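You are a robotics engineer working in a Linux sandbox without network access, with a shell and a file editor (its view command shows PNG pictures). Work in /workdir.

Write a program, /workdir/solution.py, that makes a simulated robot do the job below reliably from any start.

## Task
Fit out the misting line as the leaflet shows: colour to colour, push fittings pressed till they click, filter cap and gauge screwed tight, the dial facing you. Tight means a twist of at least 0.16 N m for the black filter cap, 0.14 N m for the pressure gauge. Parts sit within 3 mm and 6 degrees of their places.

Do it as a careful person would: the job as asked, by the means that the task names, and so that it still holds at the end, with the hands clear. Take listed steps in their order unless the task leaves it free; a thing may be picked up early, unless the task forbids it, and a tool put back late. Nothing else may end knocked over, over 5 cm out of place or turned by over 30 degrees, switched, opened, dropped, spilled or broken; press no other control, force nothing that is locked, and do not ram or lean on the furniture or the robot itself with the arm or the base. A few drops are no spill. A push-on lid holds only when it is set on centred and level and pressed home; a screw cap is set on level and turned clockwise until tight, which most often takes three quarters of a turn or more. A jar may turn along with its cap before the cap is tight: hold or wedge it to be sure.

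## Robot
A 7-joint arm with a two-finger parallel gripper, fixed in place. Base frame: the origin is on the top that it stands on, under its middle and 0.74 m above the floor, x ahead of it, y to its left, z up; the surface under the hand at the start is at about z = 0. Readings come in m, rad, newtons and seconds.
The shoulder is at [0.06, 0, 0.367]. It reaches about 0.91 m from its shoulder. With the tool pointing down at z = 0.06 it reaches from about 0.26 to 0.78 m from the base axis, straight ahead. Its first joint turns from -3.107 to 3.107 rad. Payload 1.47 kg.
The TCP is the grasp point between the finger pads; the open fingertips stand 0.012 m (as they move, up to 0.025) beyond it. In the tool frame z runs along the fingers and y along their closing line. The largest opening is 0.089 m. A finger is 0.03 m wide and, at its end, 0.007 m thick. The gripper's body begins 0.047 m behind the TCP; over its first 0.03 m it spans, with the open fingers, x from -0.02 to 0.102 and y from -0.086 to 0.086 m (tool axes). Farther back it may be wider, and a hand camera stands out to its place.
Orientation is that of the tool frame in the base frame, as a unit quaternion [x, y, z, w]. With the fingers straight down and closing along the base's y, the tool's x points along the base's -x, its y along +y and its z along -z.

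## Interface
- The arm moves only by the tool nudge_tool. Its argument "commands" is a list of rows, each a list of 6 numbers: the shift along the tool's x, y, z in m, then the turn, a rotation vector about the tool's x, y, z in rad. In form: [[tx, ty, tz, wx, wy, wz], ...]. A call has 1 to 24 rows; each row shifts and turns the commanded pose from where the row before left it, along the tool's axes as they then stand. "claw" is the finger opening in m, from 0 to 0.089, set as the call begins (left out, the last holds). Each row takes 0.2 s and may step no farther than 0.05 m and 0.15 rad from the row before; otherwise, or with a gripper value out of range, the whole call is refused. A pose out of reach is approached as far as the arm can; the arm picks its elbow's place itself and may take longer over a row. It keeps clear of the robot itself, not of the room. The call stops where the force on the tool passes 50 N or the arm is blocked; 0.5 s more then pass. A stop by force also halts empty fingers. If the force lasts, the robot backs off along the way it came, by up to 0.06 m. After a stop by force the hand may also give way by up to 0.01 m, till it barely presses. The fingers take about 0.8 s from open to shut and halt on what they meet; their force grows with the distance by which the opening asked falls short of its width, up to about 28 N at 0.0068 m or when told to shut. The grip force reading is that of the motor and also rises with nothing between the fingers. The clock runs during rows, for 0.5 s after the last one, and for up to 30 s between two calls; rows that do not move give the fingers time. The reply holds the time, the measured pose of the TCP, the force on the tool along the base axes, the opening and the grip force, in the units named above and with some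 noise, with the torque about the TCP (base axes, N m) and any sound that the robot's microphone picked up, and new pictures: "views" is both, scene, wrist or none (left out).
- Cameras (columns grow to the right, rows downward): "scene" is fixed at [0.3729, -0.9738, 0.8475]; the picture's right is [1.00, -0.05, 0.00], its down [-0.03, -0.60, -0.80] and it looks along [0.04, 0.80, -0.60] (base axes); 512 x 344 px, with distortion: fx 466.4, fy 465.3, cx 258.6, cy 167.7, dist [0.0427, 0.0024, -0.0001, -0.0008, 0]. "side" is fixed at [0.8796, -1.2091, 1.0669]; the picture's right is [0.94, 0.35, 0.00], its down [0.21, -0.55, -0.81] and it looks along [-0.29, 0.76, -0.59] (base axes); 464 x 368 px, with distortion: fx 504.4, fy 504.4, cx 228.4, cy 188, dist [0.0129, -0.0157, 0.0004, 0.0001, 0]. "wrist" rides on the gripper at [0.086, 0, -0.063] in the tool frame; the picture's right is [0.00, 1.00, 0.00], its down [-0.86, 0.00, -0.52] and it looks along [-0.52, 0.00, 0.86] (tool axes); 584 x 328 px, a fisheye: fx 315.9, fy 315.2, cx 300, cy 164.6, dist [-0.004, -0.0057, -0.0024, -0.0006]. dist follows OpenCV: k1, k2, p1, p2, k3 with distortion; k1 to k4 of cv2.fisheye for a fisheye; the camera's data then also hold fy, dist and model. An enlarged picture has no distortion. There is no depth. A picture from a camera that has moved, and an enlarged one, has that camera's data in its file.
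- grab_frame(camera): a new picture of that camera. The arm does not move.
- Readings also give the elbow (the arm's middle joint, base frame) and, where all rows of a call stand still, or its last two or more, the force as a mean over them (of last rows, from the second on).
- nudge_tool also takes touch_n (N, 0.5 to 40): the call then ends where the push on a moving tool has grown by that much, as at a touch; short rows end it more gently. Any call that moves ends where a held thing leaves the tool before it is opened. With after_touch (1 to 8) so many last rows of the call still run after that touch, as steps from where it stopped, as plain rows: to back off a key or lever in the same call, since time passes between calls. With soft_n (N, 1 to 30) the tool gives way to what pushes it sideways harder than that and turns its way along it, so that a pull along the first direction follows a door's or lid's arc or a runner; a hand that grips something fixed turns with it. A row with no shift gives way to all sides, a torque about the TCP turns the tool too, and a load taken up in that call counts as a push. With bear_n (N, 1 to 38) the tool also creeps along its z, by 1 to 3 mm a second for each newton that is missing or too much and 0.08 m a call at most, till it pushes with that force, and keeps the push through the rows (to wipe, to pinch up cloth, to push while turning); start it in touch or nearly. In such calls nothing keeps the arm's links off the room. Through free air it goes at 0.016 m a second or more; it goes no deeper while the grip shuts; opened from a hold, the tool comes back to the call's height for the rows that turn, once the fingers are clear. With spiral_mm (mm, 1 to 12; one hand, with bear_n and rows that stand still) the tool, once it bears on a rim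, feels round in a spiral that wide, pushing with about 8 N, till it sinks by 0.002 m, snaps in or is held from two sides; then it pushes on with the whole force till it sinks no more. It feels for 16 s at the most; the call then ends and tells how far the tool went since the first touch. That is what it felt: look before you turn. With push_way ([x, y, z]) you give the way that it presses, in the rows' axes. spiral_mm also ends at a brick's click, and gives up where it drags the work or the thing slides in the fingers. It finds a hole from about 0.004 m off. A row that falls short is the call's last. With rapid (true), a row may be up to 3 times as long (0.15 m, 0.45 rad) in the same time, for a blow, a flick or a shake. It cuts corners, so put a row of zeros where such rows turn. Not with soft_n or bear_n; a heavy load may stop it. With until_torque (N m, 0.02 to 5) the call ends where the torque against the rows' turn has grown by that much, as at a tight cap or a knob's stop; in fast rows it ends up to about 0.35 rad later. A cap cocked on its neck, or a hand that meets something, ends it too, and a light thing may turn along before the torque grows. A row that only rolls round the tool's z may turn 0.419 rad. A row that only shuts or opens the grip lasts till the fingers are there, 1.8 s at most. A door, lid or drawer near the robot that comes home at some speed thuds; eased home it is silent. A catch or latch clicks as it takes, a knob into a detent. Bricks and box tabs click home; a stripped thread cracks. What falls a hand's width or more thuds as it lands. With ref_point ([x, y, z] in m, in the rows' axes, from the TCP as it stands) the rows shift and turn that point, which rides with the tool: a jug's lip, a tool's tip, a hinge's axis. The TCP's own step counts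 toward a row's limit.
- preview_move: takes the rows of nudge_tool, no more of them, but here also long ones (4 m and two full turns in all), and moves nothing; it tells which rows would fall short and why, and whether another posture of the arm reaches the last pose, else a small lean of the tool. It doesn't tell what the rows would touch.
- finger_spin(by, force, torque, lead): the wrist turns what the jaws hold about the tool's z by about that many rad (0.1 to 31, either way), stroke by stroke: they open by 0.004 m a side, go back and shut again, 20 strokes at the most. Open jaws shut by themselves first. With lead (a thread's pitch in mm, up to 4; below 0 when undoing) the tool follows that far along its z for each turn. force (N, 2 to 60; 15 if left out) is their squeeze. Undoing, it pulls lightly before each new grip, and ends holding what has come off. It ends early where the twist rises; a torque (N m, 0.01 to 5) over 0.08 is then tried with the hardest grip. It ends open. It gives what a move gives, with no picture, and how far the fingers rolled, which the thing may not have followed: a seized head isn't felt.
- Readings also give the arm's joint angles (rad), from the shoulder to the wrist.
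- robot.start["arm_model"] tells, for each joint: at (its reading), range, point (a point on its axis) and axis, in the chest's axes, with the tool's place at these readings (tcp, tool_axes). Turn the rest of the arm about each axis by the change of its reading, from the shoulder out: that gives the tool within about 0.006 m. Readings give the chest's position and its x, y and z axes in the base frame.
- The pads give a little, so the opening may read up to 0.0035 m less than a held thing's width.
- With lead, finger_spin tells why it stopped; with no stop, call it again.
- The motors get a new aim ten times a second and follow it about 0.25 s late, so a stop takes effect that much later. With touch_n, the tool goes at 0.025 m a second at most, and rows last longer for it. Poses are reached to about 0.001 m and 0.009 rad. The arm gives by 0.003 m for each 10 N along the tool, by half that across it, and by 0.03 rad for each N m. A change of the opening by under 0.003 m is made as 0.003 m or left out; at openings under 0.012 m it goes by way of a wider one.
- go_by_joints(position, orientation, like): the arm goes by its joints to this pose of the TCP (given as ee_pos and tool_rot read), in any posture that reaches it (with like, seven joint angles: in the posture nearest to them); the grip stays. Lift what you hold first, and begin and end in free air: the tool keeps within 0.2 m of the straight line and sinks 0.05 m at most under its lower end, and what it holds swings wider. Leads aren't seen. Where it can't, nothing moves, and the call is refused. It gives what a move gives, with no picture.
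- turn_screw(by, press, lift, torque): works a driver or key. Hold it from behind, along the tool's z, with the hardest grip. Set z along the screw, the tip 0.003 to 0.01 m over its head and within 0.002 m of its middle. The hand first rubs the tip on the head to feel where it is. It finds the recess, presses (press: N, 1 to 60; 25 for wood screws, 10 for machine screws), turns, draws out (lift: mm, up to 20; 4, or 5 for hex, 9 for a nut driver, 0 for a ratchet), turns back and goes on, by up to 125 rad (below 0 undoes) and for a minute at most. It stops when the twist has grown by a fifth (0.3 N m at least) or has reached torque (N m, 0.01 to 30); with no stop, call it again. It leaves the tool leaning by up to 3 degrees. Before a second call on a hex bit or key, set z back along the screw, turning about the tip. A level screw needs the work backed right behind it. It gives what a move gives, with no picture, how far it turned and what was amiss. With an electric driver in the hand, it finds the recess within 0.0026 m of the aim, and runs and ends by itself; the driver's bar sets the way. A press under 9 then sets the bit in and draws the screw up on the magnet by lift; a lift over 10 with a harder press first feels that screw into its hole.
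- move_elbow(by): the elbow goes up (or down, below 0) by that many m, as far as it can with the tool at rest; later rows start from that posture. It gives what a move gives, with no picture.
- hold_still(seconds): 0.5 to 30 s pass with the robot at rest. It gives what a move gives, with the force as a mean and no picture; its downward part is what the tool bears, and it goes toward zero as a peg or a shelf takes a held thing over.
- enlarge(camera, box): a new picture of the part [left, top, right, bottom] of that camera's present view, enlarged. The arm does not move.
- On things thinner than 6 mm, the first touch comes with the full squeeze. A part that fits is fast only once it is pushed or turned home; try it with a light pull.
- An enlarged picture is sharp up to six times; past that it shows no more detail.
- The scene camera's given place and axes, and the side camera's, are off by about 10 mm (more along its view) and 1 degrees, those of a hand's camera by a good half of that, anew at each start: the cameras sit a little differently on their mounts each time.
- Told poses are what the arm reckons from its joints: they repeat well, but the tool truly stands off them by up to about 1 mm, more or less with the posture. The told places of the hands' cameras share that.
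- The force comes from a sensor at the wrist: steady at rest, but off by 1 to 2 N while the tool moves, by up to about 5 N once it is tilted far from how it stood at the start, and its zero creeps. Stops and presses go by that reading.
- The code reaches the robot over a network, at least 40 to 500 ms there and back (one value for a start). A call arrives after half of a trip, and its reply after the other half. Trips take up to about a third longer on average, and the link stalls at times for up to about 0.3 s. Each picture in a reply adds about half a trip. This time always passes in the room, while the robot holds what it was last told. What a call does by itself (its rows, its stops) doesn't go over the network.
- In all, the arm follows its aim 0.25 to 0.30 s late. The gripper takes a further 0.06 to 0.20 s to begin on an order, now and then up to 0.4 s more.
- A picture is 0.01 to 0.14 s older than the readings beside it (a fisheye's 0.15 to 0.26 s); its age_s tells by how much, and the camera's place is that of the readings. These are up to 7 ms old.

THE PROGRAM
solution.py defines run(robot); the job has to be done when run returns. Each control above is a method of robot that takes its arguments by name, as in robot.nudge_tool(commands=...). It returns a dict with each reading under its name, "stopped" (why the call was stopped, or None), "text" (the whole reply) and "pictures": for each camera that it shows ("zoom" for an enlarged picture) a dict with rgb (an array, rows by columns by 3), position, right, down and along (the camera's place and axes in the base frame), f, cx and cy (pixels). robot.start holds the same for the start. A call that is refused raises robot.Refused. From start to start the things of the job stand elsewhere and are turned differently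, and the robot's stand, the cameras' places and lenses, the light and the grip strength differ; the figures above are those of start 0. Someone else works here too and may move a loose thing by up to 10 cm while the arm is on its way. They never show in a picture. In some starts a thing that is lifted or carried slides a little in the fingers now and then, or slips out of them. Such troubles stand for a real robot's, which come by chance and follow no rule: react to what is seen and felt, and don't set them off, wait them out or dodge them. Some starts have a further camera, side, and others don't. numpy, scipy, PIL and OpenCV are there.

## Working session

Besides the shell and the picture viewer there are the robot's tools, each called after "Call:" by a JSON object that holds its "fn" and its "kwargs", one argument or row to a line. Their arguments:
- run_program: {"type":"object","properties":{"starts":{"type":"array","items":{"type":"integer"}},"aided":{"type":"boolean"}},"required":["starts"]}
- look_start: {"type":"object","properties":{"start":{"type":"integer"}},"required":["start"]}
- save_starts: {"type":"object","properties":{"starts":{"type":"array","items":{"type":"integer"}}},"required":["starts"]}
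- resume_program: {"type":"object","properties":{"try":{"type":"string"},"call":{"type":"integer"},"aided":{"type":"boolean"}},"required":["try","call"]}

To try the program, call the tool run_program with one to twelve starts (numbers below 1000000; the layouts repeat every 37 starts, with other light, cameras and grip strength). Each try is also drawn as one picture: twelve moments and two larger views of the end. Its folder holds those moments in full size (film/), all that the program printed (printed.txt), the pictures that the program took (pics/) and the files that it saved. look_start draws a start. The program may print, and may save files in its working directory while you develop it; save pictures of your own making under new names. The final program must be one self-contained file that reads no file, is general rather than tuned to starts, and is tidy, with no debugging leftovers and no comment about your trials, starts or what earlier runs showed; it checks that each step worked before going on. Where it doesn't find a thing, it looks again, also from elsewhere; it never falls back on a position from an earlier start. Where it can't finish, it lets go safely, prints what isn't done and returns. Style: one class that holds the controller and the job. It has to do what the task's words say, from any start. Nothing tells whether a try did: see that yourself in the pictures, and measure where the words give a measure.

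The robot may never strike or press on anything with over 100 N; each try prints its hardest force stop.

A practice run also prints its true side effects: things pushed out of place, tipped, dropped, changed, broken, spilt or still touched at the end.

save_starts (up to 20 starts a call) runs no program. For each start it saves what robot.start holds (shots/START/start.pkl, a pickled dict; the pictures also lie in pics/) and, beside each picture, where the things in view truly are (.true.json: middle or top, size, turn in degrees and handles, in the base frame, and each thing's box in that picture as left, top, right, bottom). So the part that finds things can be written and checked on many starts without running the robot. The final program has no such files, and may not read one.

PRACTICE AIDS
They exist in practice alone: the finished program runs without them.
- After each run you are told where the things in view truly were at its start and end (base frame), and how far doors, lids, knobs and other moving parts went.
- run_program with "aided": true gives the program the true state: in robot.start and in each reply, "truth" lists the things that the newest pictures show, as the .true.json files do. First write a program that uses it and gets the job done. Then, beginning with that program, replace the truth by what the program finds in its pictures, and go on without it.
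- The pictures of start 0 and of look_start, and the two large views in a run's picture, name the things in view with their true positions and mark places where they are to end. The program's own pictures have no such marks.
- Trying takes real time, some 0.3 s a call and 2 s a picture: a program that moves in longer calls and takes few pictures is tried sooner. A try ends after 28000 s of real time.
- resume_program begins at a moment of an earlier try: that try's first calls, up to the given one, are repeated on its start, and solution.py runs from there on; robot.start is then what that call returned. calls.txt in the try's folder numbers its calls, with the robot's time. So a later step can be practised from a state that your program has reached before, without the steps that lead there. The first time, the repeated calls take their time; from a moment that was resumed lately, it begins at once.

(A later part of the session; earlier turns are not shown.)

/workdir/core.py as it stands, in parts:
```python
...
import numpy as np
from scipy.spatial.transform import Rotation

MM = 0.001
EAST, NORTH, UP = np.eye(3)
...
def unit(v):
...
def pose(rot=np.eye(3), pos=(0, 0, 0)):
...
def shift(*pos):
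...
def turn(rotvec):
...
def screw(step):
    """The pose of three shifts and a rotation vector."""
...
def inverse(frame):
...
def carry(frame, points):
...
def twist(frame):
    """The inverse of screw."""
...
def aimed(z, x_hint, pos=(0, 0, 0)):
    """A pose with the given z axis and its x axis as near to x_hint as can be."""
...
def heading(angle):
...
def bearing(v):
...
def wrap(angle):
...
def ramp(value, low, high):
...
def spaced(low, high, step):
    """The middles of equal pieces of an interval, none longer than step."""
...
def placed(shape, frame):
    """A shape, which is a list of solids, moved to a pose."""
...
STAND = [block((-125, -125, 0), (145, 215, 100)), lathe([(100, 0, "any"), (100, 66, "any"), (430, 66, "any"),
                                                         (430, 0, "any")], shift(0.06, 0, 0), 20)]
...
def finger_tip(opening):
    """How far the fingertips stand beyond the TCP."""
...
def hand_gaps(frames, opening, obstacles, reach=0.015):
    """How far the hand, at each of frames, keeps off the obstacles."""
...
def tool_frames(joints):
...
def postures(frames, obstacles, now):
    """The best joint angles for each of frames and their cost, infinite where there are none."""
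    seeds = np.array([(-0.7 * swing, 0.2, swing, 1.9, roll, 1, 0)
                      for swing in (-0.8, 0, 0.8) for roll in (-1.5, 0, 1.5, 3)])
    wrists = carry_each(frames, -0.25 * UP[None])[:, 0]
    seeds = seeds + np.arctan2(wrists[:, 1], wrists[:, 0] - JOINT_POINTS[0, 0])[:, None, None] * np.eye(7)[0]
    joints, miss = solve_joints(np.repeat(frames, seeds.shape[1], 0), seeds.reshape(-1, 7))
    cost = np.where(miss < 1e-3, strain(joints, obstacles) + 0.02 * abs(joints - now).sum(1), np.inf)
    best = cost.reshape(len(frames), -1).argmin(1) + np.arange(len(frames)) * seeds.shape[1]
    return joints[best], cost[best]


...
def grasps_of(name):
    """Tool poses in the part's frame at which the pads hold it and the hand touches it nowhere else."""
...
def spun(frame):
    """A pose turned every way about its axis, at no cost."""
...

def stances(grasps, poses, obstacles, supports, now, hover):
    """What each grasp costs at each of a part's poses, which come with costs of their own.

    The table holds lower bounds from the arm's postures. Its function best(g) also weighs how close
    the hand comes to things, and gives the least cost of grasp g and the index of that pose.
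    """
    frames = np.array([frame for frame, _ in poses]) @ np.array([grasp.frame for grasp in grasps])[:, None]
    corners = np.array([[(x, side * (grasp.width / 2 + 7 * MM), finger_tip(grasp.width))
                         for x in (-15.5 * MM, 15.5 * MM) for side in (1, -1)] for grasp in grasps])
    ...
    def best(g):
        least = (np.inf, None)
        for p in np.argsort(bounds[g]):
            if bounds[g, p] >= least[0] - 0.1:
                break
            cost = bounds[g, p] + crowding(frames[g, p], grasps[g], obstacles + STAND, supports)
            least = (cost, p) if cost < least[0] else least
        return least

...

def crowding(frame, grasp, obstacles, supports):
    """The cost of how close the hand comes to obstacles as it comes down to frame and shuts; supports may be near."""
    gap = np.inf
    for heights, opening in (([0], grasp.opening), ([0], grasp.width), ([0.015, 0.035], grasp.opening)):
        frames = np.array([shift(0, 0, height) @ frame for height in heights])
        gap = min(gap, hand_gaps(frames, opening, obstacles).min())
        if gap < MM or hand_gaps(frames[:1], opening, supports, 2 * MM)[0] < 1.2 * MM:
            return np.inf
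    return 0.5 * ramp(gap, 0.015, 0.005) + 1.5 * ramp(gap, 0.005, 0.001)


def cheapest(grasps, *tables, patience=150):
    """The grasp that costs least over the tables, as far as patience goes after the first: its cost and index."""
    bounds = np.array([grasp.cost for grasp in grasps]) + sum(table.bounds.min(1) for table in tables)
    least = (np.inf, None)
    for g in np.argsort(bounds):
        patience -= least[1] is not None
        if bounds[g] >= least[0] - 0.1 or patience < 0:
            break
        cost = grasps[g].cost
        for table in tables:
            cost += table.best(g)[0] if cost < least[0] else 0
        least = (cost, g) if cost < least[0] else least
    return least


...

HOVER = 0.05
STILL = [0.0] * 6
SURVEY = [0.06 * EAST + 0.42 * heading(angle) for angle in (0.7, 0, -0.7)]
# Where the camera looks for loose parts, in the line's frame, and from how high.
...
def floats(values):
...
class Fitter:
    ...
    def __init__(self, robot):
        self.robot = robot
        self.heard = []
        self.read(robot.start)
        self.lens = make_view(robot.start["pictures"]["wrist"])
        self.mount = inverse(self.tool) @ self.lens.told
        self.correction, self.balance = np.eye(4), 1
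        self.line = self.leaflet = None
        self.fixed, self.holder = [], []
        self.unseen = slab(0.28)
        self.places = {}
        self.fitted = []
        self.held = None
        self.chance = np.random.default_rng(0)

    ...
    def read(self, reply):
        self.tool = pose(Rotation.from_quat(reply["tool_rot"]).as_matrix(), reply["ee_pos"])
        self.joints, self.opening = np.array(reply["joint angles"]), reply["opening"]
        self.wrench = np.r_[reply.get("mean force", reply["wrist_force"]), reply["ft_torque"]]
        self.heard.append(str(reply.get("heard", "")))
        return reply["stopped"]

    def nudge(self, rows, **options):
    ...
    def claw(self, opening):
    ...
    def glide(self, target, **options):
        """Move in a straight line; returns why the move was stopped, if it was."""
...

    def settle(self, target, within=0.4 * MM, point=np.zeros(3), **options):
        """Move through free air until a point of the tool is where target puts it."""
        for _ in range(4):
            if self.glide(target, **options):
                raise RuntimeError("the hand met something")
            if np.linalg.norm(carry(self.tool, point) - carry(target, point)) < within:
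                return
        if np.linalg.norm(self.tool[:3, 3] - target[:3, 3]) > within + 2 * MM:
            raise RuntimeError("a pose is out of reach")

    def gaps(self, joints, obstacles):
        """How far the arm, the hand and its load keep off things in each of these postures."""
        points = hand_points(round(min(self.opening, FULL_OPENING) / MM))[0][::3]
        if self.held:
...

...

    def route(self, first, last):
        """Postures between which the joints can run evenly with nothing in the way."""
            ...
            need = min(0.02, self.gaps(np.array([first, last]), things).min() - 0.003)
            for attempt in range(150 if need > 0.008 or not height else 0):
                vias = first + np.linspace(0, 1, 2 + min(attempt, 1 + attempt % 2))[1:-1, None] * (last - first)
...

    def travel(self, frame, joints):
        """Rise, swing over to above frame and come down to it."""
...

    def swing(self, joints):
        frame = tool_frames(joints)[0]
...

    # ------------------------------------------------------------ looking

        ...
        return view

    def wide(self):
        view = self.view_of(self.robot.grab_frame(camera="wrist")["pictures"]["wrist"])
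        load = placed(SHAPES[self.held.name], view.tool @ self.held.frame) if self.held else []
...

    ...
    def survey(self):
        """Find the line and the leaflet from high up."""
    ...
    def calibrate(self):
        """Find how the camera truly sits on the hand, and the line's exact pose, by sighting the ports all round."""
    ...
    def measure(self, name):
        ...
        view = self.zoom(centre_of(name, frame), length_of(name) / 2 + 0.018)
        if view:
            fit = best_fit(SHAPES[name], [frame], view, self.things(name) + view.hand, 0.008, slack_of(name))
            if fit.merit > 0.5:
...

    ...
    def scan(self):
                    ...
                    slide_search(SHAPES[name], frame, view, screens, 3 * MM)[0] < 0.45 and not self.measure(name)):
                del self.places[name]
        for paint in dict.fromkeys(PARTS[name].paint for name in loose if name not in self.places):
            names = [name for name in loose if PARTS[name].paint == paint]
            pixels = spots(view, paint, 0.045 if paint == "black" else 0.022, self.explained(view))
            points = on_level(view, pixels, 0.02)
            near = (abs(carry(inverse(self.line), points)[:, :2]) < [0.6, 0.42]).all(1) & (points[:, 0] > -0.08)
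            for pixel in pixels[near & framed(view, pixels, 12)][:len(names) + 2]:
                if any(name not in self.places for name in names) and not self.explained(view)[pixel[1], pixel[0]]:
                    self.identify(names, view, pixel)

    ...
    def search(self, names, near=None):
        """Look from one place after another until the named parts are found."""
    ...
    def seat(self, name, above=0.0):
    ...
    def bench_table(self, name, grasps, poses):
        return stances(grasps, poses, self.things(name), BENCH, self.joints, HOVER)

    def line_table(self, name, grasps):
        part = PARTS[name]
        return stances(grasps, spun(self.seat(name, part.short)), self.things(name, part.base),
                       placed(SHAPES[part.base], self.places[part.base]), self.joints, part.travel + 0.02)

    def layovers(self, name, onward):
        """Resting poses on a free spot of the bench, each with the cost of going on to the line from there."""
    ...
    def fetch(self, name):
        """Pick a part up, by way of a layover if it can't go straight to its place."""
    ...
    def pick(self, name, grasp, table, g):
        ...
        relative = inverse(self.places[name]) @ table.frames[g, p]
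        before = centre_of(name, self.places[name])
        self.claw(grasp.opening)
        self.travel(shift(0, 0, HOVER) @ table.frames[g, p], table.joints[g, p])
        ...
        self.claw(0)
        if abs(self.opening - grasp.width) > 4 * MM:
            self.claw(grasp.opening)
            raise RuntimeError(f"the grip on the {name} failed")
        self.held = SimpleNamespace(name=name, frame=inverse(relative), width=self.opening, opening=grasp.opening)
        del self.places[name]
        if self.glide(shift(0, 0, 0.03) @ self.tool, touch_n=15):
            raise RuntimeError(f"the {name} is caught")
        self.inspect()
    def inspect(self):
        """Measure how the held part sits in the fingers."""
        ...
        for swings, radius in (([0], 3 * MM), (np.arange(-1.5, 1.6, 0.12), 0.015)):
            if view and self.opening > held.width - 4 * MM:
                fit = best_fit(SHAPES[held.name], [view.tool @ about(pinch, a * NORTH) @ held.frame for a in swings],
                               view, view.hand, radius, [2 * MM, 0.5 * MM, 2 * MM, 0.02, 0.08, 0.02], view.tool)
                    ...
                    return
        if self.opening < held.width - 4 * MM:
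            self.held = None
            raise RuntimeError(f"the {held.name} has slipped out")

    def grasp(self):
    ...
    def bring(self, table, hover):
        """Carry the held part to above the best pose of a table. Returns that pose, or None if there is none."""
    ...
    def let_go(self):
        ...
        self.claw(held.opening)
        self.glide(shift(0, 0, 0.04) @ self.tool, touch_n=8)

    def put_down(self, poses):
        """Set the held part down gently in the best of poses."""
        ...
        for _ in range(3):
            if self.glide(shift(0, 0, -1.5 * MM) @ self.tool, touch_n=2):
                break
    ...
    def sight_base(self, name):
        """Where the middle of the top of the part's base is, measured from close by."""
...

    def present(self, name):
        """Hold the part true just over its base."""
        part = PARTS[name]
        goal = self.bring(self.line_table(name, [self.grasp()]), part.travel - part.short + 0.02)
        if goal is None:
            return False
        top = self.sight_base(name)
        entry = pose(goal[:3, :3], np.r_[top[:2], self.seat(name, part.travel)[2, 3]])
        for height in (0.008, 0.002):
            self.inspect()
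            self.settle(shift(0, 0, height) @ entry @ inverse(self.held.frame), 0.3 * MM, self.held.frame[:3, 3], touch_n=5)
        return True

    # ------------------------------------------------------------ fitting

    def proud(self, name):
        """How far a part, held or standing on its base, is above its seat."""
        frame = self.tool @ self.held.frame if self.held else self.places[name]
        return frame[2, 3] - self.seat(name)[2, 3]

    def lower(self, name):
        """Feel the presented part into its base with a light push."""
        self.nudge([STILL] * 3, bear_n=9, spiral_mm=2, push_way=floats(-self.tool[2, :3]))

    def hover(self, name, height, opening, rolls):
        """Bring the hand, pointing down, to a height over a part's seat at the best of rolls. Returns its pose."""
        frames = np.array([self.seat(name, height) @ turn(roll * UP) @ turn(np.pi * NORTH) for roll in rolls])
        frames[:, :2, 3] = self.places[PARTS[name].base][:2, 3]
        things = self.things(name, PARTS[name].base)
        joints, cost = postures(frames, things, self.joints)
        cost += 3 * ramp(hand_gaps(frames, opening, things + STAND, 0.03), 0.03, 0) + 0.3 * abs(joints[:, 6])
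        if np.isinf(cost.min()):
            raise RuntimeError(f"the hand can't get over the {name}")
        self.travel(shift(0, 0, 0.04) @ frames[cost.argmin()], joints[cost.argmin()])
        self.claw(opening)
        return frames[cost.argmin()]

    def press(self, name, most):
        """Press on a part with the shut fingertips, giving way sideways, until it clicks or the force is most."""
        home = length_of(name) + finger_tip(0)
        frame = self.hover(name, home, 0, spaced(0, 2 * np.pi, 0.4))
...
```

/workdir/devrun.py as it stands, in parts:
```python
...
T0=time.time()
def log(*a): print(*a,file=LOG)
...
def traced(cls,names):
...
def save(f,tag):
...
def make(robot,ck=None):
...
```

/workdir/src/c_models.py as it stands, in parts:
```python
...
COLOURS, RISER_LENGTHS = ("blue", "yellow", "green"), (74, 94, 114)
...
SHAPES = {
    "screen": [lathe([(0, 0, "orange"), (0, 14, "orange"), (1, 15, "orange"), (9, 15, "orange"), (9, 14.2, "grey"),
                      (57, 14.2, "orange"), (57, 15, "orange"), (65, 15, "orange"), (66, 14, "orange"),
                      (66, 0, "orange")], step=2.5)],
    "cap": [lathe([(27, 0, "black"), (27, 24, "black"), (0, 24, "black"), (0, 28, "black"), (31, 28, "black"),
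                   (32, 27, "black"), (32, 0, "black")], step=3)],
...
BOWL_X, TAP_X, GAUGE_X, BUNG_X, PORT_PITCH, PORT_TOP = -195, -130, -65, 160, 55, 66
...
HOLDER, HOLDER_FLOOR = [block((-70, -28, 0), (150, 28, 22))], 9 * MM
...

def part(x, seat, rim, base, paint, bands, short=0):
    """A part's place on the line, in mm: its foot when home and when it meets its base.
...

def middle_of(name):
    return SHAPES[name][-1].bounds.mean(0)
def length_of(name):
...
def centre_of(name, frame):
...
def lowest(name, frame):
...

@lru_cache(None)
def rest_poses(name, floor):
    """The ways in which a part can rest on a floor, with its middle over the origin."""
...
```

```bash
cd /workdir && python3 - <<'E'
p='src/c_models.py'; s=open(p).read()
a=s.index('def part(x'); b=s.index('def middle_of')
s=s[:a]+'''def part(x, seat, rest, rim, base, paint, bands, lead=0):
    """A part's place on the line, in mm: its foot when home, when set in lightly and when it meets its base.

    bands are where it is pinched (low, high, radius, cost); lead is the pitch of its thread, if it has one.
    """
    return SimpleNamespace(seat=shift(x * MM, 0, seat * MM), rest=(rest - seat) * MM, travel=(rim - seat) * MM,
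                           base=base, paint=paint, bands=bands, lead=lead * MM)


PARTS = {
    "screen": part(BOWL_X, 22, 22, 75, "bowl", "orange", [(57, 65, 15, 0)]),
    "cap": part(BOWL_X, 63, 72, 88, "bowl", "black", [(8, 31, 28.5, 0)], 3),
    "gauge": part(GAUGE_X, 54, 58, PORT_TOP, "brass port", "black", [(48, 48, 22, 0), (12, 20, 8.8, 1)], 1.33),
    "knob": part(TAP_X, 58, 59, 69, "tap", "red", [(13.5, 23, 18.5, 0)]),
    "bung": part(BUNG_X, 54, 57, PORT_TOP, "grey port", "white", [(13, 25, 11.3, 0)]),
}
LINES = [(c, i * PORT_PITCH, n, PORT_TOP - 13 + n) for i, (c, n) in enumerate(zip(COLOURS, RISER_LENGTHS))]
PARTS.update({c + " riser": part(x, top - n, top - n + 3, PORT_TOP, c + " port", c, [(n - 40, n - 17, 7, 0)])
              for c, x, n, top in LINES})
PARTS.update({c + " valve": part(x, top - 11, top - 8, top, c + " riser", c, [(13.5, 26, 13, 0)])
              for c, x, n, top in LINES})
PARTS.update({c + " nozzle": part(x, top + 17, top + 20, top + 26, c + " valve", c, [(0, 16, 9, 0)])
              for c, x, n, top in LINES})


'''+s[b:]
a=s.index('@lru_cache(None)\ndef rest_poses')
s=s[:a]+'''def rest_slopes(name):
    """The angles of a turned part's axis over the floor when it lies on a flank."""
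    section = SHAPES[name][0].section
    corners = section[ConvexHull(section).vertices]
    slopes = {0.0}
    for first, last in zip(corners, np.roll(corners, -1, 0)):
        run = (last - first) * np.sign(last - first)[0]
        feet = sorted(([first, last] - np.array([length_of(name) / 2, 0])) @ unit(run))
        if run[0] > 5 * MM and min(first[1], last[1]) > 0 and feet[0] < 3 * MM and feet[1] > -3 * MM:
            slopes.add(round(bearing(run), 1) and bearing(run))
    return slopes


@lru_cache(None)
def rest_poses(name, floor):
    """The ways in which a part can rest on a floor, with its middle over the origin."""
    turns = [aimed(heading(angle) + np.tan(slope) * UP, UP) for slope in ([0] if name == "gauge" else rest_slopes(name))
             for angle in spaced(0, 2 * np.pi, 0.011 / length_of(name))]
    if name == "gauge":
        turns += [rot @ turn(np.pi * UP) for rot in turns]
    else:
        turns += [np.eye(4)] + ([] if name == "screen" else [turn(np.pi * EAST)])
    frames = [rot @ shift(-middle_of(name)) for rot in turns]
    frames = [shift(0, 0, floor - lowest(name, frame)) @ frame for frame in frames]
    return frames + ([shift(0, 0, HOLDER_FLOOR)] if "riser" in name else [])


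'''
open(p,'w').write(s)
p='src/a_head.py'; s=open(p).read()
s=s.replace('from scipy.spatial.transform','from scipy.spatial import ConvexHull\nfrom scipy.spatial.transform'); open(p,'w').write(s)
p='src/e_robot.py'; s=open(p).read()
s=s.replace('+ 0.02 * abs(joints - now)','+ 0.04 * abs(joints - now)'); open(p,'w').write(s)

p='src/f_grasps.py'; s=open(p).read()
s=s.replace('def stances(grasps, poses, obstacles, supports, now, hover):','def stances(name, grasps, poses, obstacles, supports, now, hover):')
s=s.replace('''            cost = bounds[g, p] + crowding(frames[g, p], grasps[g], obstacles + STAND, supports)
''','''            cost = bounds[g, p] + crowding(frames[g, p], grasps[g], obstacles + STAND, supports,
                                           placed(SHAPES[name], poses[p][0]))
''')
a=s.index('def crowding'); b=s.index('def cheapest')
s=s[:a]+'''def crowding(frame, grasp, obstacles, supports, own):
    """The cost of how close the hand comes to obstacles as it comes down to frame and shuts.

    The supports of the part, and its own solids, may be passed closely.
    """
    frames = np.array([shift(0, 0, height) @ frame for height in (0, 0.008, 0.02, 0.035)])
    if min(hand_gaps(frames[:1], opening, supports, 2 * MM)[0] for opening in (grasp.opening, grasp.width)) < 1.2 * MM:
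        return np.inf
    gap = min(hand_gaps(frames[:1], grasp.width, obstacles)[0], hand_gaps(frames, grasp.opening, obstacles).min())
    if gap < MM or hand_gaps(frames[1:], grasp.opening, own, 2 * MM).min() < 0:
        return np.inf
    return 0.5 * ramp(gap, 0.015, 0.005) + 1.5 * ramp(gap, 0.005, 0.001)


'''+s[b:]
open(p,'w').write(s)

p='src/g_fitter.py'; s=open(p).read()
s=s.replace('''        self.held = None
        self.chance''','''        self.held = self.last_seen = None
        self.chance''')
s=s.replace('''        self.heard = []
        self.read(robot.start)
''','''        self.held, self.clicks = None, 0
        self.read(robot.start)
''').replace("        self.held = self.last_seen = None\n","        self.last_seen = None\n")
s=s.replace('''        self.heard.append(str(reply.get("heard", "")))
        return reply["stopped"]
''','''        self.clicks += any(sound in str(reply.get("heard")) for sound in ("snap", "click"))
        if self.held and self.opening < 2 * MM:
            self.held, self.last_seen = None, self.tool[:3, 3]
            raise RuntimeError("it has slipped out of the fingers")
        return reply["stopped"]
''')
a=s.index('    def settle'); b=s.index('    def gaps')
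s=s[:a]+'''    def settle(self, target, within=0.5 * MM, point=np.zeros(3), **options):
        """Move through free air until a point of the tool is where target puts it."""
        for _ in range(4):
            miss = carry(target, point) - carry(self.tool, point)
            # The joints overshoot on very short moves.
            if self.glide(shift(-0.5 * miss * (np.linalg.norm(miss) < 1.5 * MM)) @ target, **options):
                raise RuntimeError("the hand met something")
            if np.linalg.norm(carry(self.tool, point) - carry(target, point)) < within:
                return
        if np.linalg.norm(self.tool[:3, 3] - target[:3, 3]) > within + 2 * MM:
            raise RuntimeError("a pose is out of reach")

    def rise(self, height, **options):
        return self.glide(shift(0, 0, height) @ self.tool, **options)

'''+s[b:]
s=s.replace('def route(self, first, last):','def route(self, first, last, detour):').replace('for attempt in range(150 if need > 0.008 or not height else 0):','for attempt in range(detour, 150 if need > 0.008 or not height else 0):')
s=s.replace('''        for _ in range(4):
            path = self.route(self.joints, last)
''','''        for detour in (0, 20, 30, 40):
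            path = self.route(self.joints, last, detour)
''')
a=s.index('    def swing'); b=s.index('    # ------------------------------------------------------------ looking')
s=s[:a]+'''    def swing(self, joints, splits=3):
        """Go to a posture by the joints, in shorter steps if the robot refuses."""
        frame = tool_frames(joints)[0]
        quaternion = Rotation.from_matrix(frame[:3, :3]).as_quat()
        try:
            reply = self.robot.go_by_joints(position=floats(frame[:3, 3]), orientation=floats(quaternion),
                                            like=floats(joints))
        except self.robot.Refused:
            if not splits:
                raise
            self.swing((self.joints + joints) / 2, splits - 1)
            return self.swing(joints, splits - 1)
        if self.read(reply):
            raise RuntimeError("the arm was stopped on its way")

'''+s[b:]
s=s.replace('return stances(grasps, poses,','return stances(name, grasps, poses,').replace('stances(grasps, spun(self.seat(name, part.short)), self.things(name, part.base),','stances(name, grasps, spun(self.seat(name, part.rest)), self.things(name, part.base),')
s=s.replace('self.joints, part.travel + 0.02)','self.joints, part.travel + 0.02)').replace('part.travel - part.short + 0.02','part.travel - part.rest + 0.02')
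s=s.replace('''        if abs(self.opening - grasp.width) > 4 * MM:
            self.claw(grasp.opening)
            raise RuntimeError(f"the grip on the {name} failed")
        self.held = SimpleNamespace(name=name, frame=inverse(relative), width=self.opening, opening=grasp.opening)
        del self.places[name]
        if self.glide(shift(0, 0, 0.03) @ self.tool, touch_n=15):
''','''        del self.places[name]
        if abs(self.opening - grasp.width) > 4 * MM:
            self.claw(grasp.opening)
            raise RuntimeError(f"the grip on the {name} failed")
        self.held = SimpleNamespace(name=name, frame=inverse(relative), width=self.opening, opening=grasp.opening,
                                    misses=0)
        if self.rise(0.03, touch_n=15):
''')
s=s.replace("        before = centre_of(name, self.places[name])\n","        before = self.last_seen = centre_of(name, self.places[name])\n")
s=s.replace('''            if view and self.opening > held.width - 4 * MM:
''','''            if view:
''').replace('''        if self.opening < held.width - 4 * MM:
            self.held = None
            raise RuntimeError(f"the {held.name} has slipped out")
''','')
s=s.replace("self.glide(shift(0, 0, 0.04) @ self.tool, touch_n=8)","self.rise(0.04, touch_n=8)").replace("self.glide(shift(0, 0, -1.5 * MM) @ self.tool, touch_n=2)","self.rise(-1.5 * MM, touch_n=2)")
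a=s.index('    def present')
s=s[:a]+'''    def present(self, name):
        """Hold the part true just over its base. Returns False if the grip doesn't allow that."""
        part = PARTS[name]
        goal = self.bring(self.line_table(name, [self.grasp()]), part.travel - part.rest + 0.02)
        if goal is None:
            return False
        top = self.sight_base(name)
        entry = pose(goal[:3, :3], np.r_[top[:2], self.seat(name, part.travel)[2, 3]])
        for height in (0.008, 0.002):
            self.inspect()
            self.settle(shift(0, 0, height) @ entry @ inverse(self.held.frame), point=self.held.frame[:3, 3], touch_n=5)
        return True

    # ------------------------------------------------------------ fitting

    def proud(self, name):
        """How far a part, held or standing on its base, is above its seat."""
        frame = self.tool @ self.held.frame if self.held else self.places[name]
        return frame[2, 3] - self.seat(name)[2, 3]

    def push(self, most, depth):
        """Push straight down, giving way sideways, until a click, a force of most or that depth; then ease off."""
        self.nudge([STILL] * 2)
        zero, clicks, deepest, free = self.wrench[:3], self.clicks, self.tool[2, 3] - depth, 3
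        for _ in range(60):
            force = self.wrench[:3] - zero
            if force[2] > most or self.clicks > clicks or self.tool[2, 3] < deepest + MM:
                break
            free = free + 1 if np.linalg.norm(force) < 1.2 else 0
            if free > 3:
                self.rise(deepest - self.tool[2, 3], touch_n=2)
                free = 0
            else:
                self.step(np.r_[0.1 * force[:2], -1])
        height = self.tool[2, 3]
        self.step((self.wrench[:3] - zero) * [0.15, 0.15, 0.28])
        return height

    def step(self, millimetres):
        """Shift the hand's aim along the base axes, and wait for a steady force."""
        self.nudge([np.r_[MM * millimetres @ self.tool[:3, :3], 0, 0, 0], STILL, STILL])

    def set_in(self, name):
        """Start the held part on its base and let go of it. After two misses it is put down for a new grip."""
        part, held = PARTS[name], self.held
        held.misses += 1
        if held.misses > 2 or not self.present(name):
            return self.put_down(self.layovers(name, self.line_table(name, grasps_of(name))))
        self.clicks = 0
        self.push(7, self.proud(name) + 3 * MM)
        if self.proud(name) > part.rest + 2.5 * MM:
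            self.nudge([STILL] * 3, bear_n=9, spiral_mm=2, push_way=floats(-self.tool[2, :3]))
        if not -2 * MM < self.proud(name) < part.rest + 2.5 * MM:
            self.rise(part.travel + 0.015)
            raise RuntimeError("it doesn't go in")
        self.let_go()
        self.places[name] = aimed(UP, self.places[name][:3, 0], np.r_[self.places[part.base][:2, 3], self.places[name][2, 3]])
        self.fitted.append(name)

    def over(self, name, height, x_axis):
        """The pose of the hand pointing down along a part's axis, at a height over its seat."""
        return aimed(-UP, x_axis, np.r_[self.places[PARTS[name].base][:2, 3], self.seat(name, height)[2, 3]])

    def hover(self, name, height, opening, angles):
        """Bring the hand over a part on its base, turned to the best of angles."""
        frames = np.array([self.over(name, height, heading(angle)) for angle in angles])
        things = self.things(name, PARTS[name].base)
        joints, cost = postures(frames, things, self.joints)
        cost += 3 * ramp(hand_gaps(frames, opening, things + STAND, 0.03), 0.03, 0) + 0.3 * abs(joints[:, 6])
        if np.isinf(cost.min()):
            raise RuntimeError("the hand can't get over it")
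        self.travel(shift(0, 0, 0.04) @ frames[cost.argmin()], joints[cost.argmin()])
        self.claw(opening)
        self.settle(frames[cost.argmin()], touch_n=6)

    def press(self, name, most):
        """Press on a part with the shut fingertips, and note how high it stands then."""
        home, gap = length_of(name) + finger_tip(0), max(self.proud(name), 0) + 4 * MM
        self.hover(name, home + gap, 0, spaced(0, 2 * np.pi, 0.4))
        proud = self.push(most, gap + 6 * MM) - self.seat(name, home)[2, 3]
        self.places[name] = shift(0, 0, proud - self.proud(name)) @ self.places[name]
        self.rise(0.02)
        if proud < -4 * MM:
            self.give_up(name)

    def give_up(self, name):
        self.fitted.remove(name)
        self.last_seen = self.places.pop(name)[:3, 3]
        raise RuntimeError("it has come off its base")

    def grip(self, name):
        """Shut the fingers on the cap or the gauge from straight above, as the hand is turned now."""
        width = 57 * MM if name == "cap" else 18 * MM
        height = max(self.proud(name), 0) + middle_of(name)[2] - 8 * MM + finger_tip(width)
        if self.opening < 0.06 or self.tool[2, 2] > -0.999 or np.linalg.norm(self.tool[:3, 3] - self.over(name, height, EAST)[:3, 3]) > 0.01:
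            turned = bearing(self.places[name][:3, 1])
            self.hover(name, height, 0.07, spaced(0, 2 * np.pi, 0.4) if name == "cap" else turned + np.array([0, np.pi]))
        else:
            self.settle(self.over(name, height, self.tool[:3, 0]), touch_n=6)
        self.claw(0)
        if abs(self.opening - width) > 4 * MM:
            self.claw(0.07)
            self.give_up(name)

    def roll(self, name, angle, pace, **options):
        """Turn the gripped part, clockwise from above if the angle is positive, and follow its thread."""
        count, before = int(abs(angle) / pace) + 1, self.tool
        row = np.array([0, 0, PARTS[name].lead / (2 * np.pi), 0, 0, 1]) * angle / count
        stopped = self.nudge([row] * count + [STILL] * 2, **options)
        turned = wrap(bearing(before[:3, 0]) - bearing(self.tool[:3, 0]))
        self.places[name] = self.places[name] @ screw([0, 0, -PARTS[name].lead * turned / (2 * np.pi), 0, 0, -turned])
        return turned, stopped

    def wind(self, name, angle):
        """Turn the gripped part by an angle, stroke by stroke. Returns whether it came tight before that."""
        way = np.sign(angle)
        while angle * way > 0.01:
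            room = 1.6 - way * self.joints[6]
            if room < 0.1:
                self.claw(0.07)
                self.nudge([[0, 0, 0, 0, 0, -way * np.pi / 8]] * 8 + [STILL])
                self.grip(name)
                continue
            stroke = way * min(room, angle * way, 2)
            turned, stopped = self.roll(name, stroke, 0.1, until_torque=0.1 if way > 0 else 0.8)
            angle -= turned if stopped else stroke
            if stopped and way < 0:
                raise RuntimeError("it doesn't come undone")
            if stopped and self.tighten(name):
                return True
        return False

    def tighten(self, name):
        """Turn on in small steps while the twist lasts. Returns whether it has reached TIGHT."""
        for count in range(30):
            self.roll(name, 0.04 if self.wrench[5] - self.idle < 0.2 else 0.015, 0.1)
            torque = self.wrench[5] - self.idle
            if torque > TIGHT or (count > 1 and torque < 0.04):
                break
        return torque > 0.7 * TIGHT

    def face_dial(self, offset):
        """Undo the gripped gauge until it is free and its dial faces the front but for an offset; start it again."""
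        askew = (bearing(self.line[:3, 1]) + offset - bearing(self.places["gauge"][:3, 0])) % (2 * np.pi)
        threaded = max(0, round((PARTS["gauge"].rest - self.proud("gauge")) / PARTS["gauge"].lead))
        self.wind("gauge", -askew - 2 * np.pi * threaded)
        self.rise(6 * MM, touch_n=10)
        self.push(3, 0.012)

    def screw_in(self, name):
        """Screw a started part tight; the gauge comes tight as it was turned when its thread caught."""
        self.grip(name)
        self.idle = self.wrench[5]
        if name == "gauge":
            self.places[name] = like_tool(self.places[name], self.tool)
            self.face_dial(0)
        tight = self.wind(name, 12 * np.pi)
        self.claw(0.07)
        self.rise(0.04)
        if not tight:
            raise RuntimeError("it doesn't come tight")

    def fasten(self, name):
        """Make a started part fast, and feel that it is home."""
        if PARTS[name].lead:
            self.screw_in(name)
        clicks = not PARTS[name].lead and name != "screen"
        self.press(name, 44 if clicks and not self.clicks else 6)
        if self.proud(name) > 2.2 * MM or (clicks and not self.clicks):
            raise RuntimeError("it isn't home")

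    def fit(self, name):
        """Take a part from wherever it is to its place, trying again after mishaps. Returns whether it is fast."""
        self.last_seen = None
        for _ in range(24):
            try:
                if name in self.fitted:
                    self.fasten(name)
                    return True
                if self.held:
                    self.set_in(name)
                elif name in self.places:
                    self.fetch(name)
                else:
                    self.search([name], self.last_seen)
            except RuntimeError as mishap:
                print(f"{name}: {mishap}")
        return False


def like_tool(frame, tool):
    return aimed(UP, tool[:3, 1] * np.sign(tool[:3, 1] @ frame[:3, 0]), frame[:3, 3])
'''
s=s.replace("HOVER = 0.05\n","HOVER = 0.05\nTIGHT = 0.3\n")
open(p,'w').write(s)
E
./build.sh; python3 -c "
import core as C,numpy as np
for n in C.PARTS:
    if n!='gauge': print(n,np.degrees(sorted(C.rest_slopes(n))).round(0),len(C.rest_poses(n,0)))"
cat > solution.py <<'E'
import sys; sys.path.insert(0,'/workdir')
from devrun import *
from core import *
traced(C.Fitter,'survey calibrate search scan identify look_at travel route examine fetch pick put_down present inspect sight_base layovers set_in push press hover wind grip tighten face_dial screw_in fasten fit'.split())
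def run(robot):
    f=make(robot)
    try:
        f.survey(); f.calibrate()
        log('cor',C.twist(f.correction)*1000,'miss %.2f'%(f.miss*1000),'line',f.line[:3,3],np.degrees(C.bearing(f.line[:3,0])))
        f.search(list(C.PARTS)); f.unseen=[]
        print('missing',[n for n in C.PARTS if n not in f.places],'line %.1f'%np.degrees(C.bearing(f.line[:3,0])))
        for name in PARTS:
            save(f,name)
            ok=f.fit(name); log('RESULT',name,ok,name in f.places and f.proud(name))
            if not ok: print('FAILED',name); break
    except Exception: print(traceback.format_exc()[-500:])
    print('real %.0f robot %.0f calls %d'%(time.time()-T0,f.robot.real,f.robot.n))
E
```

```text
screen [0.] 39
cap [0.] 21
knob [ 0. 28.] 32
bung [ 0. 23.] 32
blue riser [0.] 46
yellow riser [0.] 57
green riser [0.] 69
blue valve [-42.   0.  10.] 68
yellow valve [-42.   0.  10.] 68
green valve [-42.   0.  10.] 68
blue nozzle [-6.  0.] 38
yellow nozzle [-6.  0.] 38
green nozzle [-6.  0.] 38
```

Call:
{"fn": "run_program", "kwargs": {
  "starts": [0,1,2,3],
  "aided": true
}}

```text
start 0: the program ran to its end; ended at 956 s after 635 calls; force stops 0; side effects: mist gauge is still touched; picture: runs/023_start0/film.png
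truly, at the start (base frame, m): filter screen middle [0.322, 0.163, 0.033], turned -127.0 degrees; black filter cap middle [0.311, 0.347, 0.016], turned 86.0 degrees; pressure gauge middle [0.331, 0.011, 0.021], turned -148.0 degrees; red tap knob middle [0.452, 0.231, 0.013], turned -164.0 degrees; white bung middle [0.333, 0.232, 0.013], turned 130.0 degrees; blue riser middle [0.443, 0.13, 0.046], turned -43.0 degrees; yellow riser middle [0.48, 0.096, 0.056], turned -43.0 degrees; green riser middle [0.407, 0.164, 0.066], turned -43.0 degrees; blue check valve middle [0.429, -0.239, 0.013], turned 124.0 degrees; yellow check valve middle [0.625, -0.143, 0.013], turned -10.0 degrees; green check valve middle [0.545, -0.236, 0.013], turned -113.0 degrees; blue mist nozzle middle [0.591, -0.06, 0.009], turned -174.0 degrees; yellow mist nozzle middle [0.71, 0.003, 0.009], turned 9.0 degrees; green mist nozzle middle [0.661, -0.053, 0.009], turned 119.0 degrees; riser holder middle [0.473, 0.103, 0.011], turned -43.0 degrees; misting leaflet middle [0.612, 0.272, 0.133], turned -45.0 degrees
truly, at the end (base frame, m): filter screen middle [0.26, 0.14, 0.055], turned -127.0 degrees; black filter cap middle [0.26, 0.14, 0.079], turned 167.0 degrees; pressure gauge middle [0.353, 0.041, 0.136], turned 90.0 degrees; red tap knob middle [0.452, 0.231, 0.013], turned -164.0 degrees; white bung middle [0.333, 0.232, 0.013], turned 130.0 degrees; blue riser middle [0.443, 0.13, 0.046], turned -43.0 degrees; yellow riser middle [0.48, 0.096, 0.056], turned -43.0 degrees; green riser middle [0.407, 0.164, 0.066], turned -43.0 degrees; blue check valve middle [0.429, -0.239, 0.013], turned 124.0 degrees; yellow check valve middle [0.625, -0.143, 0.013], turned -10.0 degrees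; green check valve middle [0.545, -0.236, 0.013], turned -113.0 degrees; blue mist nozzle middle [0.591, -0.06, 0.009], turned -174.0 degrees; yellow mist nozzle middle [0.71, 0.003, 0.009], turned 9.0 degrees; green mist nozzle middle [0.661, -0.053, 0.009], turned 119.0 degrees; riser holder middle [0.473, 0.103, 0.011], turned -43.0 degrees; bung holder middle [0.14, 0.211, 0.01], turned -45.0 degrees
missing [] line -44.9
gauge: the hand met something
gauge: the hand met something
gauge: it doesn't go in
gauge: it doesn't go in
gauge: the hand met something
gauge: the hand met something
gauge: the hand met something
gauge: the hand met something
gauge: the hand met something
gauge: the hand met something
gauge: the gauge is not where it was
gauge: it doesn't go in
gauge: it doesn't go in
gauge: it doesn't go in
gauge: it doesn't go in
gauge: it doesn't go in
gauge: it doesn't go in
FAILED gauge
real 976 robot 824 calls 634

start 1: the program ran to its end; ended at 488 s after 286 calls; force stops 0; side effects: none; picture: runs/023_start1/film.png
truly, at the start (base frame, m): filter screen middle [0.158, 0.383, 0.033], turned 122.0 degrees; black filter cap middle [0.228, 0.312, 0.016], turned -36.0 degrees; pressure gauge middle [0.566, 0.022, 0.01], turned -149.0 degrees; red tap knob middle [0.301, 0.418, 0.013], turned 114.0 degrees; white bung middle [0.195, 0.107, 0.013], turned -63.0 degrees; blue riser middle [0.384, 0.2, 0.046], turned -45.0 degrees; yellow riser middle [0.419, 0.165, 0.056], turned -45.0 degrees; green riser middle [0.349, 0.235, 0.066], turned -45.0 degrees; blue check valve middle [0.248, -0.035, 0.013], turned 119.0 degrees; yellow check valve middle [0.528, 0.154, 0.013], turned -164.0 degrees; green check valve middle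 [0.308, -0.137, 0.013], turned -123.0 degrees; blue mist nozzle middle [0.52, 0.05, 0.009], turned 74.0 degrees; yellow mist nozzle middle [0.414, 0.071, 0.009], turned -100.0 degrees; green mist nozzle middle [0.507, -0.051, 0.009], turned -102.0 degrees; riser holder middle [0.412, 0.172, 0.011], turned -45.0 degrees; misting leaflet middle [0.582, 0.298, 0.133], turned -45.0 degrees
truly, at the end (base frame, m): filter screen middle [0.189, 0.21, 0.055], turned 151.0 degrees; black filter cap middle [0.228, 0.312, 0.016], turned -36.0 degrees; pressure gauge middle [0.566, 0.022, 0.01], turned -149.0 degrees; red tap knob middle [0.301, 0.418, 0.013], turned 114.0 degrees; white bung middle [0.195, 0.107, 0.013], turned -63.0 degrees; blue riser middle [0.384, 0.2, 0.046], turned -45.0 degrees; yellow riser middle [0.419, 0.165, 0.056], turned -45.0 degrees; green riser middle [0.349, 0.235, 0.066], turned -45.0 degrees; blue check valve middle [0.248, -0.035, 0.013], turned 119.0 degrees; yellow check valve middle [0.528, 0.154, 0.013], turned -164.0 degrees; green check valve middle [0.308, -0.137, 0.013], turned -123.0 degrees; blue mist nozzle middle [0.52, 0.05, 0.009], turned 74.0 degrees; yellow mist nozzle middle [0.414, 0.071, 0.009], turned -100.0 degrees; green mist nozzle middle [0.507, -0.051, 0.009], turned -102.0 degrees; bung holder middle [0.069, 0.281, 0.01], turned -45.0 degrees; riser holder middle [0.412, 0.172, 0.011], turned -45.0 degrees
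missing [] line -45.2
cap: the cap is not where it was
cap: the cap is not where it was
cap: the cap is not where it was
cap: the cap is not where it was
cap: the cap is not where it was
cap: the cap is not where it was
cap: the cap is not where it was
cap: the cap is not where it was
cap: the cap is not where it was
cap: the cap is not where it was
cap: the cap is not where it was
cap: the cap is not where it was
FAILED cap
real 438 robot 332 calls 286

start 2: the program ran to its end; ended at 967 s after 1027 calls; force stops 0; side effects: none; picture: runs/023_start2/film.png
truly, at the start (base frame, m): filter screen middle [0.288, 0.173, 0.033], turned 47.0 degrees; black filter cap middle [0.139, -0.161, 0.016], turned 76.0 degrees; pressure gauge middle [0.143, -0.5, 0.01], turned -137.0 degrees; red tap knob middle [0.422, 0.06, 0.013], turned -6.0 degrees; white bung middle [0.325, 0.064, 0.013], turned -180.0 degrees; blue riser middle [0.342, -0.15, 0.046], turned -94.0 degrees; yellow riser middle [0.339, -0.2, 0.056], turned -94.0 degrees; green riser middle [0.346, -0.1, 0.066], turned -94.0 degrees; blue check valve middle [0.111, -0.44, 0.013], turned -16.0 degrees; yellow check valve middle [0.434, -0.524, 0.013], turned 16.0 degrees; green check valve middle [0.431, -0.257, 0.013], turned -41.0 degrees; blue mist nozzle middle [0.282, -0.44, 0.009], turned -147.0 degrees; yellow mist nozzle middle [0.337, -0.348, 0.009], turned 108.0 degrees; green mist nozzle middle [0.214, -0.428, 0.009], turned 154.0 degrees; misting leaflet middle [0.582, -0.15, 0.133], turned -90.0 degrees; riser holder middle [0.339, -0.19, 0.011], turned -94.0 degrees
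truly, at the end (base frame, m): filter screen middle [0.234, 0.015, 0.055], turned -104.0 degrees; black filter cap middle [0.233, 0.015, 0.088], turned 156.0 degrees; pressure gauge middle [0.143, -0.5, 0.01], turned -137.0 degrees; red tap knob middle [0.422, 0.06, 0.013], turned -6.0 degrees; white bung middle [0.325, 0.064, 0.013], turned -180.0 degrees; blue riser middle [0.342, -0.15, 0.046], turned -94.0 degrees; yellow riser middle [0.339, -0.2, 0.056], turned -94.0 degrees; green riser middle [0.346, -0.1, 0.066], turned -94.0 degrees; blue check valve middle [0.111, -0.44, 0.013], turned -16.0 degrees; yellow check valve middle [0.434, -0.524, 0.013], turned 16.0 degrees; green check valve middle [0.431, -0.257, 0.013], turned -41.0 degrees; blue mist nozzle middle [0.282, -0.44, 0.009], turned -147.0 degrees; yellow mist nozzle middle [0.337, -0.348, 0.009], turned 108.0 degrees; green mist nozzle middle [0.214, -0.428, 0.009], turned 154.0 degrees; bung holder middle [0.198, 0.15, 0.01], turned -90.0 degrees; riser holder middle [0.339, -0.19, 0.011], turned -94.0 degrees
missing [] line -90.0
cap: it doesn't come tight
cap: it doesn't come tight
cap: it doesn't come tight
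cap: it doesn't come tight
cap: it doesn't come tight
cap: it doesn't come tight
cap: it doesn't come tight
cap: it doesn't come tight
cap: it doesn't come tight
cap: it doesn't come tight
cap: it doesn't come tight
cap: it doesn't come tight
cap: it doesn't come tight
cap: it doesn't come tight
cap: it doesn't come tight
cap: it doesn't come tight
cap: it doesn't come tight
cap: it doesn't come tight
cap: it doesn't come tight
cap: it doesn't come tight
cap: it doesn't come tight
cap: it doesn't come tight
FAILED cap
real 1022 robot 967 calls 1026

start 3: the program ran to its end; ended at 671 s after 377 calls; force stops 0; side effects: none; picture: runs/023_start3/film.png
truly, at the start (base frame, m): filter screen middle [0.43, 0.07, 0.033], turned -124.0 degrees; black filter cap middle [0.165, -0.177, 0.016], turned 97.0 degrees; pressure gauge middle [0.493, -0.198, 0.01], turned -128.0 degrees; red tap knob middle [0.399, 0.005, 0.013], turned 8.0 degrees; white bung middle [0.495, -0.028, 0.013], turned 35.0 degrees; blue riser middle [0.384, -0.138, 0.046], turned -84.0 degrees; yellow riser middle [0.389, -0.188, 0.056], turned -84.0 degrees; green riser middle [0.379, -0.089, 0.066], turned -84.0 degrees; blue check valve middle [0.565, -0.411, 0.013], turned -117.0 degrees; yellow check valve middle [0.469, -0.469, 0.013], turned -169.0 degrees; green check valve middle [0.436, -0.406, 0.013], turned -114.0 degrees; blue mist nozzle middle [0.352, -0.443, 0.009], turned 165.0 degrees; yellow mist nozzle middle [0.187, -0.445, 0.009], turned -124.0 degrees; green mist nozzle middle [0.136, -0.3, 0.009], turned 133.0 degrees; misting leaflet middle [0.632, -0.15, 0.133], turned -90.0 degrees; riser holder middle [0.388, -0.178, 0.011], turned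 -84.0 degrees
truly, at the end (base frame, m): filter screen middle [0.283, 0.015, 0.055], turned -141.0 degrees; black filter cap middle [0.283, 0.015, 0.079], turned 156.0 degrees; pressure gauge middle [0.158, -0.04, 0.01], turned -179.0 degrees; red tap knob middle [0.399, 0.005, 0.013], turned 8.0 degrees; white bung middle [0.495, -0.028, 0.013], turned 35.0 degrees; blue riser middle [0.384, -0.138, 0.046], turned -84.0 degrees; yellow riser middle [0.389, -0.188, 0.056], turned -84.0 degrees; green riser middle [0.379, -0.089, 0.066], turned -84.0 degrees; blue check valve middle [0.565, -0.411, 0.013], turned -117.0 degrees; yellow check valve middle [0.469, -0.469, 0.013], turned -169.0 degrees; green check valve middle [0.436, -0.406, 0.013], turned -114.0 degrees; blue mist nozzle middle [0.352, -0.443, 0.009], turned 165.0 degrees; yellow mist nozzle middle [0.187, -0.445, 0.009], turned -124.0 degrees; green mist nozzle middle [0.136, -0.3, 0.009], turned 133.0 degrees
missing ['blue valve'] line -90.1
gauge: it doesn't come undone
gauge: it has come off its base
gauge: no way to take hold of the gauge
gauge: no way to take hold of the gauge
gauge: no way to take hold of the gauge
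gauge: no way to take hold of the gauge
gauge: no way to take hold of the gauge
gauge: no way to take hold of the gauge
gauge: no way to take hold of the gauge
gauge: no way to take hold of the gauge
gauge: no way to take hold of the gauge
gauge: no way to take hold of the gauge
gauge: no way to take hold of the gauge
gauge: no way to take hold of the gauge
gauge: no way to take hold of the gauge
gauge: no way to take hold of the gauge
gauge: no way to take hold of the gauge
gauge: no way to take hold of the gauge
gauge: no way to take hold of the gauge
gauge: no way to take hold of the gauge
gauge: no way to take hold of the gauge
FAILED gauge
real 670 robot 532 calls 376
```

```bash
cd /workdir && cat > lv.py <<'E'
"""compact log viewer: lv.py run start from_regex [n] [skip]"""
import sys,re
L=open('/workdir/runs/%s_start%s/log.txt'%(sys.argv[1].zfill(3),sys.argv[2])).read().split('\n')
hits=[i for i,l in enumerate(L) if re.search(sys.argv[3],l)]
n=int(sys.argv[4]) if len(sys.argv)>4 else 40; k=int(sys.argv[5]) if len(sys.argv)>5 else 0
i=hits[k]; rng=L[i:i+3*n] if n>0 else L[max(0,i+3*n):i+1]
out=[]
for l in rng:
    if re.match(r'(> (route|travel|scan|inspect)|<)',l) or 'grab_frame' in l or 'enlarge' in l: continue
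    l=re.sub(r"'push_way': \[.*?\], ","",l); l=re.sub(r"stopped in row (\d+): (.{0,34}).*?(\{|$)",r"STOP\1 \2 \3",l)
    l=re.sub(r"(\d\.\d\d)\d+",r"\1",l) if 'op ' not in l else re.sub(r"(\d\.\d{4})\d+",r"\1",l)
    l=re.sub(r" t\d+ nudge"," n",l); l=l.replace("'","").replace("sum: ","").replace(", ",",").replace("-0.0,","0,").replace("0.0,","0,").replace(",0.0]",",0]").replace("  "," ").replace("0,0,0,0,0,0","still")
    out.append(l.strip()[:190])
print('\n'.join(out[:n] if n>0 else out[n:]))
E
python3 lv.py 23 0 "> face_dial" -12; python3 lv.py 23 0 "! present" -22; echo ======; python3 lv.py 23 3 "> face_dial" 12;  echo ======; python3 lv.py 23 1 "! pick" -10
```

```text
======
> face_dial 0
> wind gauge -2.36
#353 n {until_torque: 0.8,[0,0,-0.4,0,0,-1932.0]} [ 283.7 -115.4 123. ] F [0,1.6,0] [-0.13,-0.05,-0.58] op 0.0182 STOP3 the torque grew by the amount aske
! wind it doesnt come undone
! face_dial it doesnt come undone
! screw_in it doesnt come undone
! fasten it doesnt come undone
> fasten gauge
> screw_in gauge
> grip gauge
> hover gauge 0.06 0.07
#354 n {[0,-0.1,-60,0,0,0]} [ 282.6 -115.4 183. ] F [-0.6,0.5,-1.1] [-0.07,-0.11,-0.01] op 0.0179
======
CHECKPOINT cap 119
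> fit cap
> fetch cap
> pick cap
#120 n {claw: 0.0710,[still]} [189. 209.5 131.5] F [0.61,0.1,-0.4] [-0.01,0.07,-0.01] op 0.0708
#121 n {[0,0,-40,0,0,0]} [189. 210.3 171.6] F [0.9,-0.2,-0.5] [0.02,0.12,0] op 0.0708
#122 t220 go_by {q: [1.176,0.075,-0.136,2.398,0.086,0.925,0.199],dq: 0.13} [232.3 314.7 176.8] F [0,-0.1,-0.6] [0,0.01,-0.02] op 0.0708
#123 n {[25.8,-0.4,96.9,3.7,-4.0,2.1]} [232.2 314.  75.9] F [0.6,-0.3,-0.5] [0.02,0.1,-0.03] op 0.0708
fit cap m0.48 p0.05 s0.94 [227.6 310.6  0.1] [-0.00 0.00 1.  ]
! pick the cap is not where it wasTraceback (most recent call last):
  File "/workdir/lv.py", line 6, in <module>
    i=hits[k]; rng=L[i:i+3*n] if n>0 else L[max(0,i+3*n):i+1]
      ~~~~^^^
IndexError: list index out of range
Traceback (most recent call last):
  File "/workdir/lv.py", line 6, in <module>
    i=hits[k]; rng=L[i:i+3*n] if n>0 else L[max(0,i+3*n):i+1]
      ~~~~^^^
IndexError: list index out of range
```

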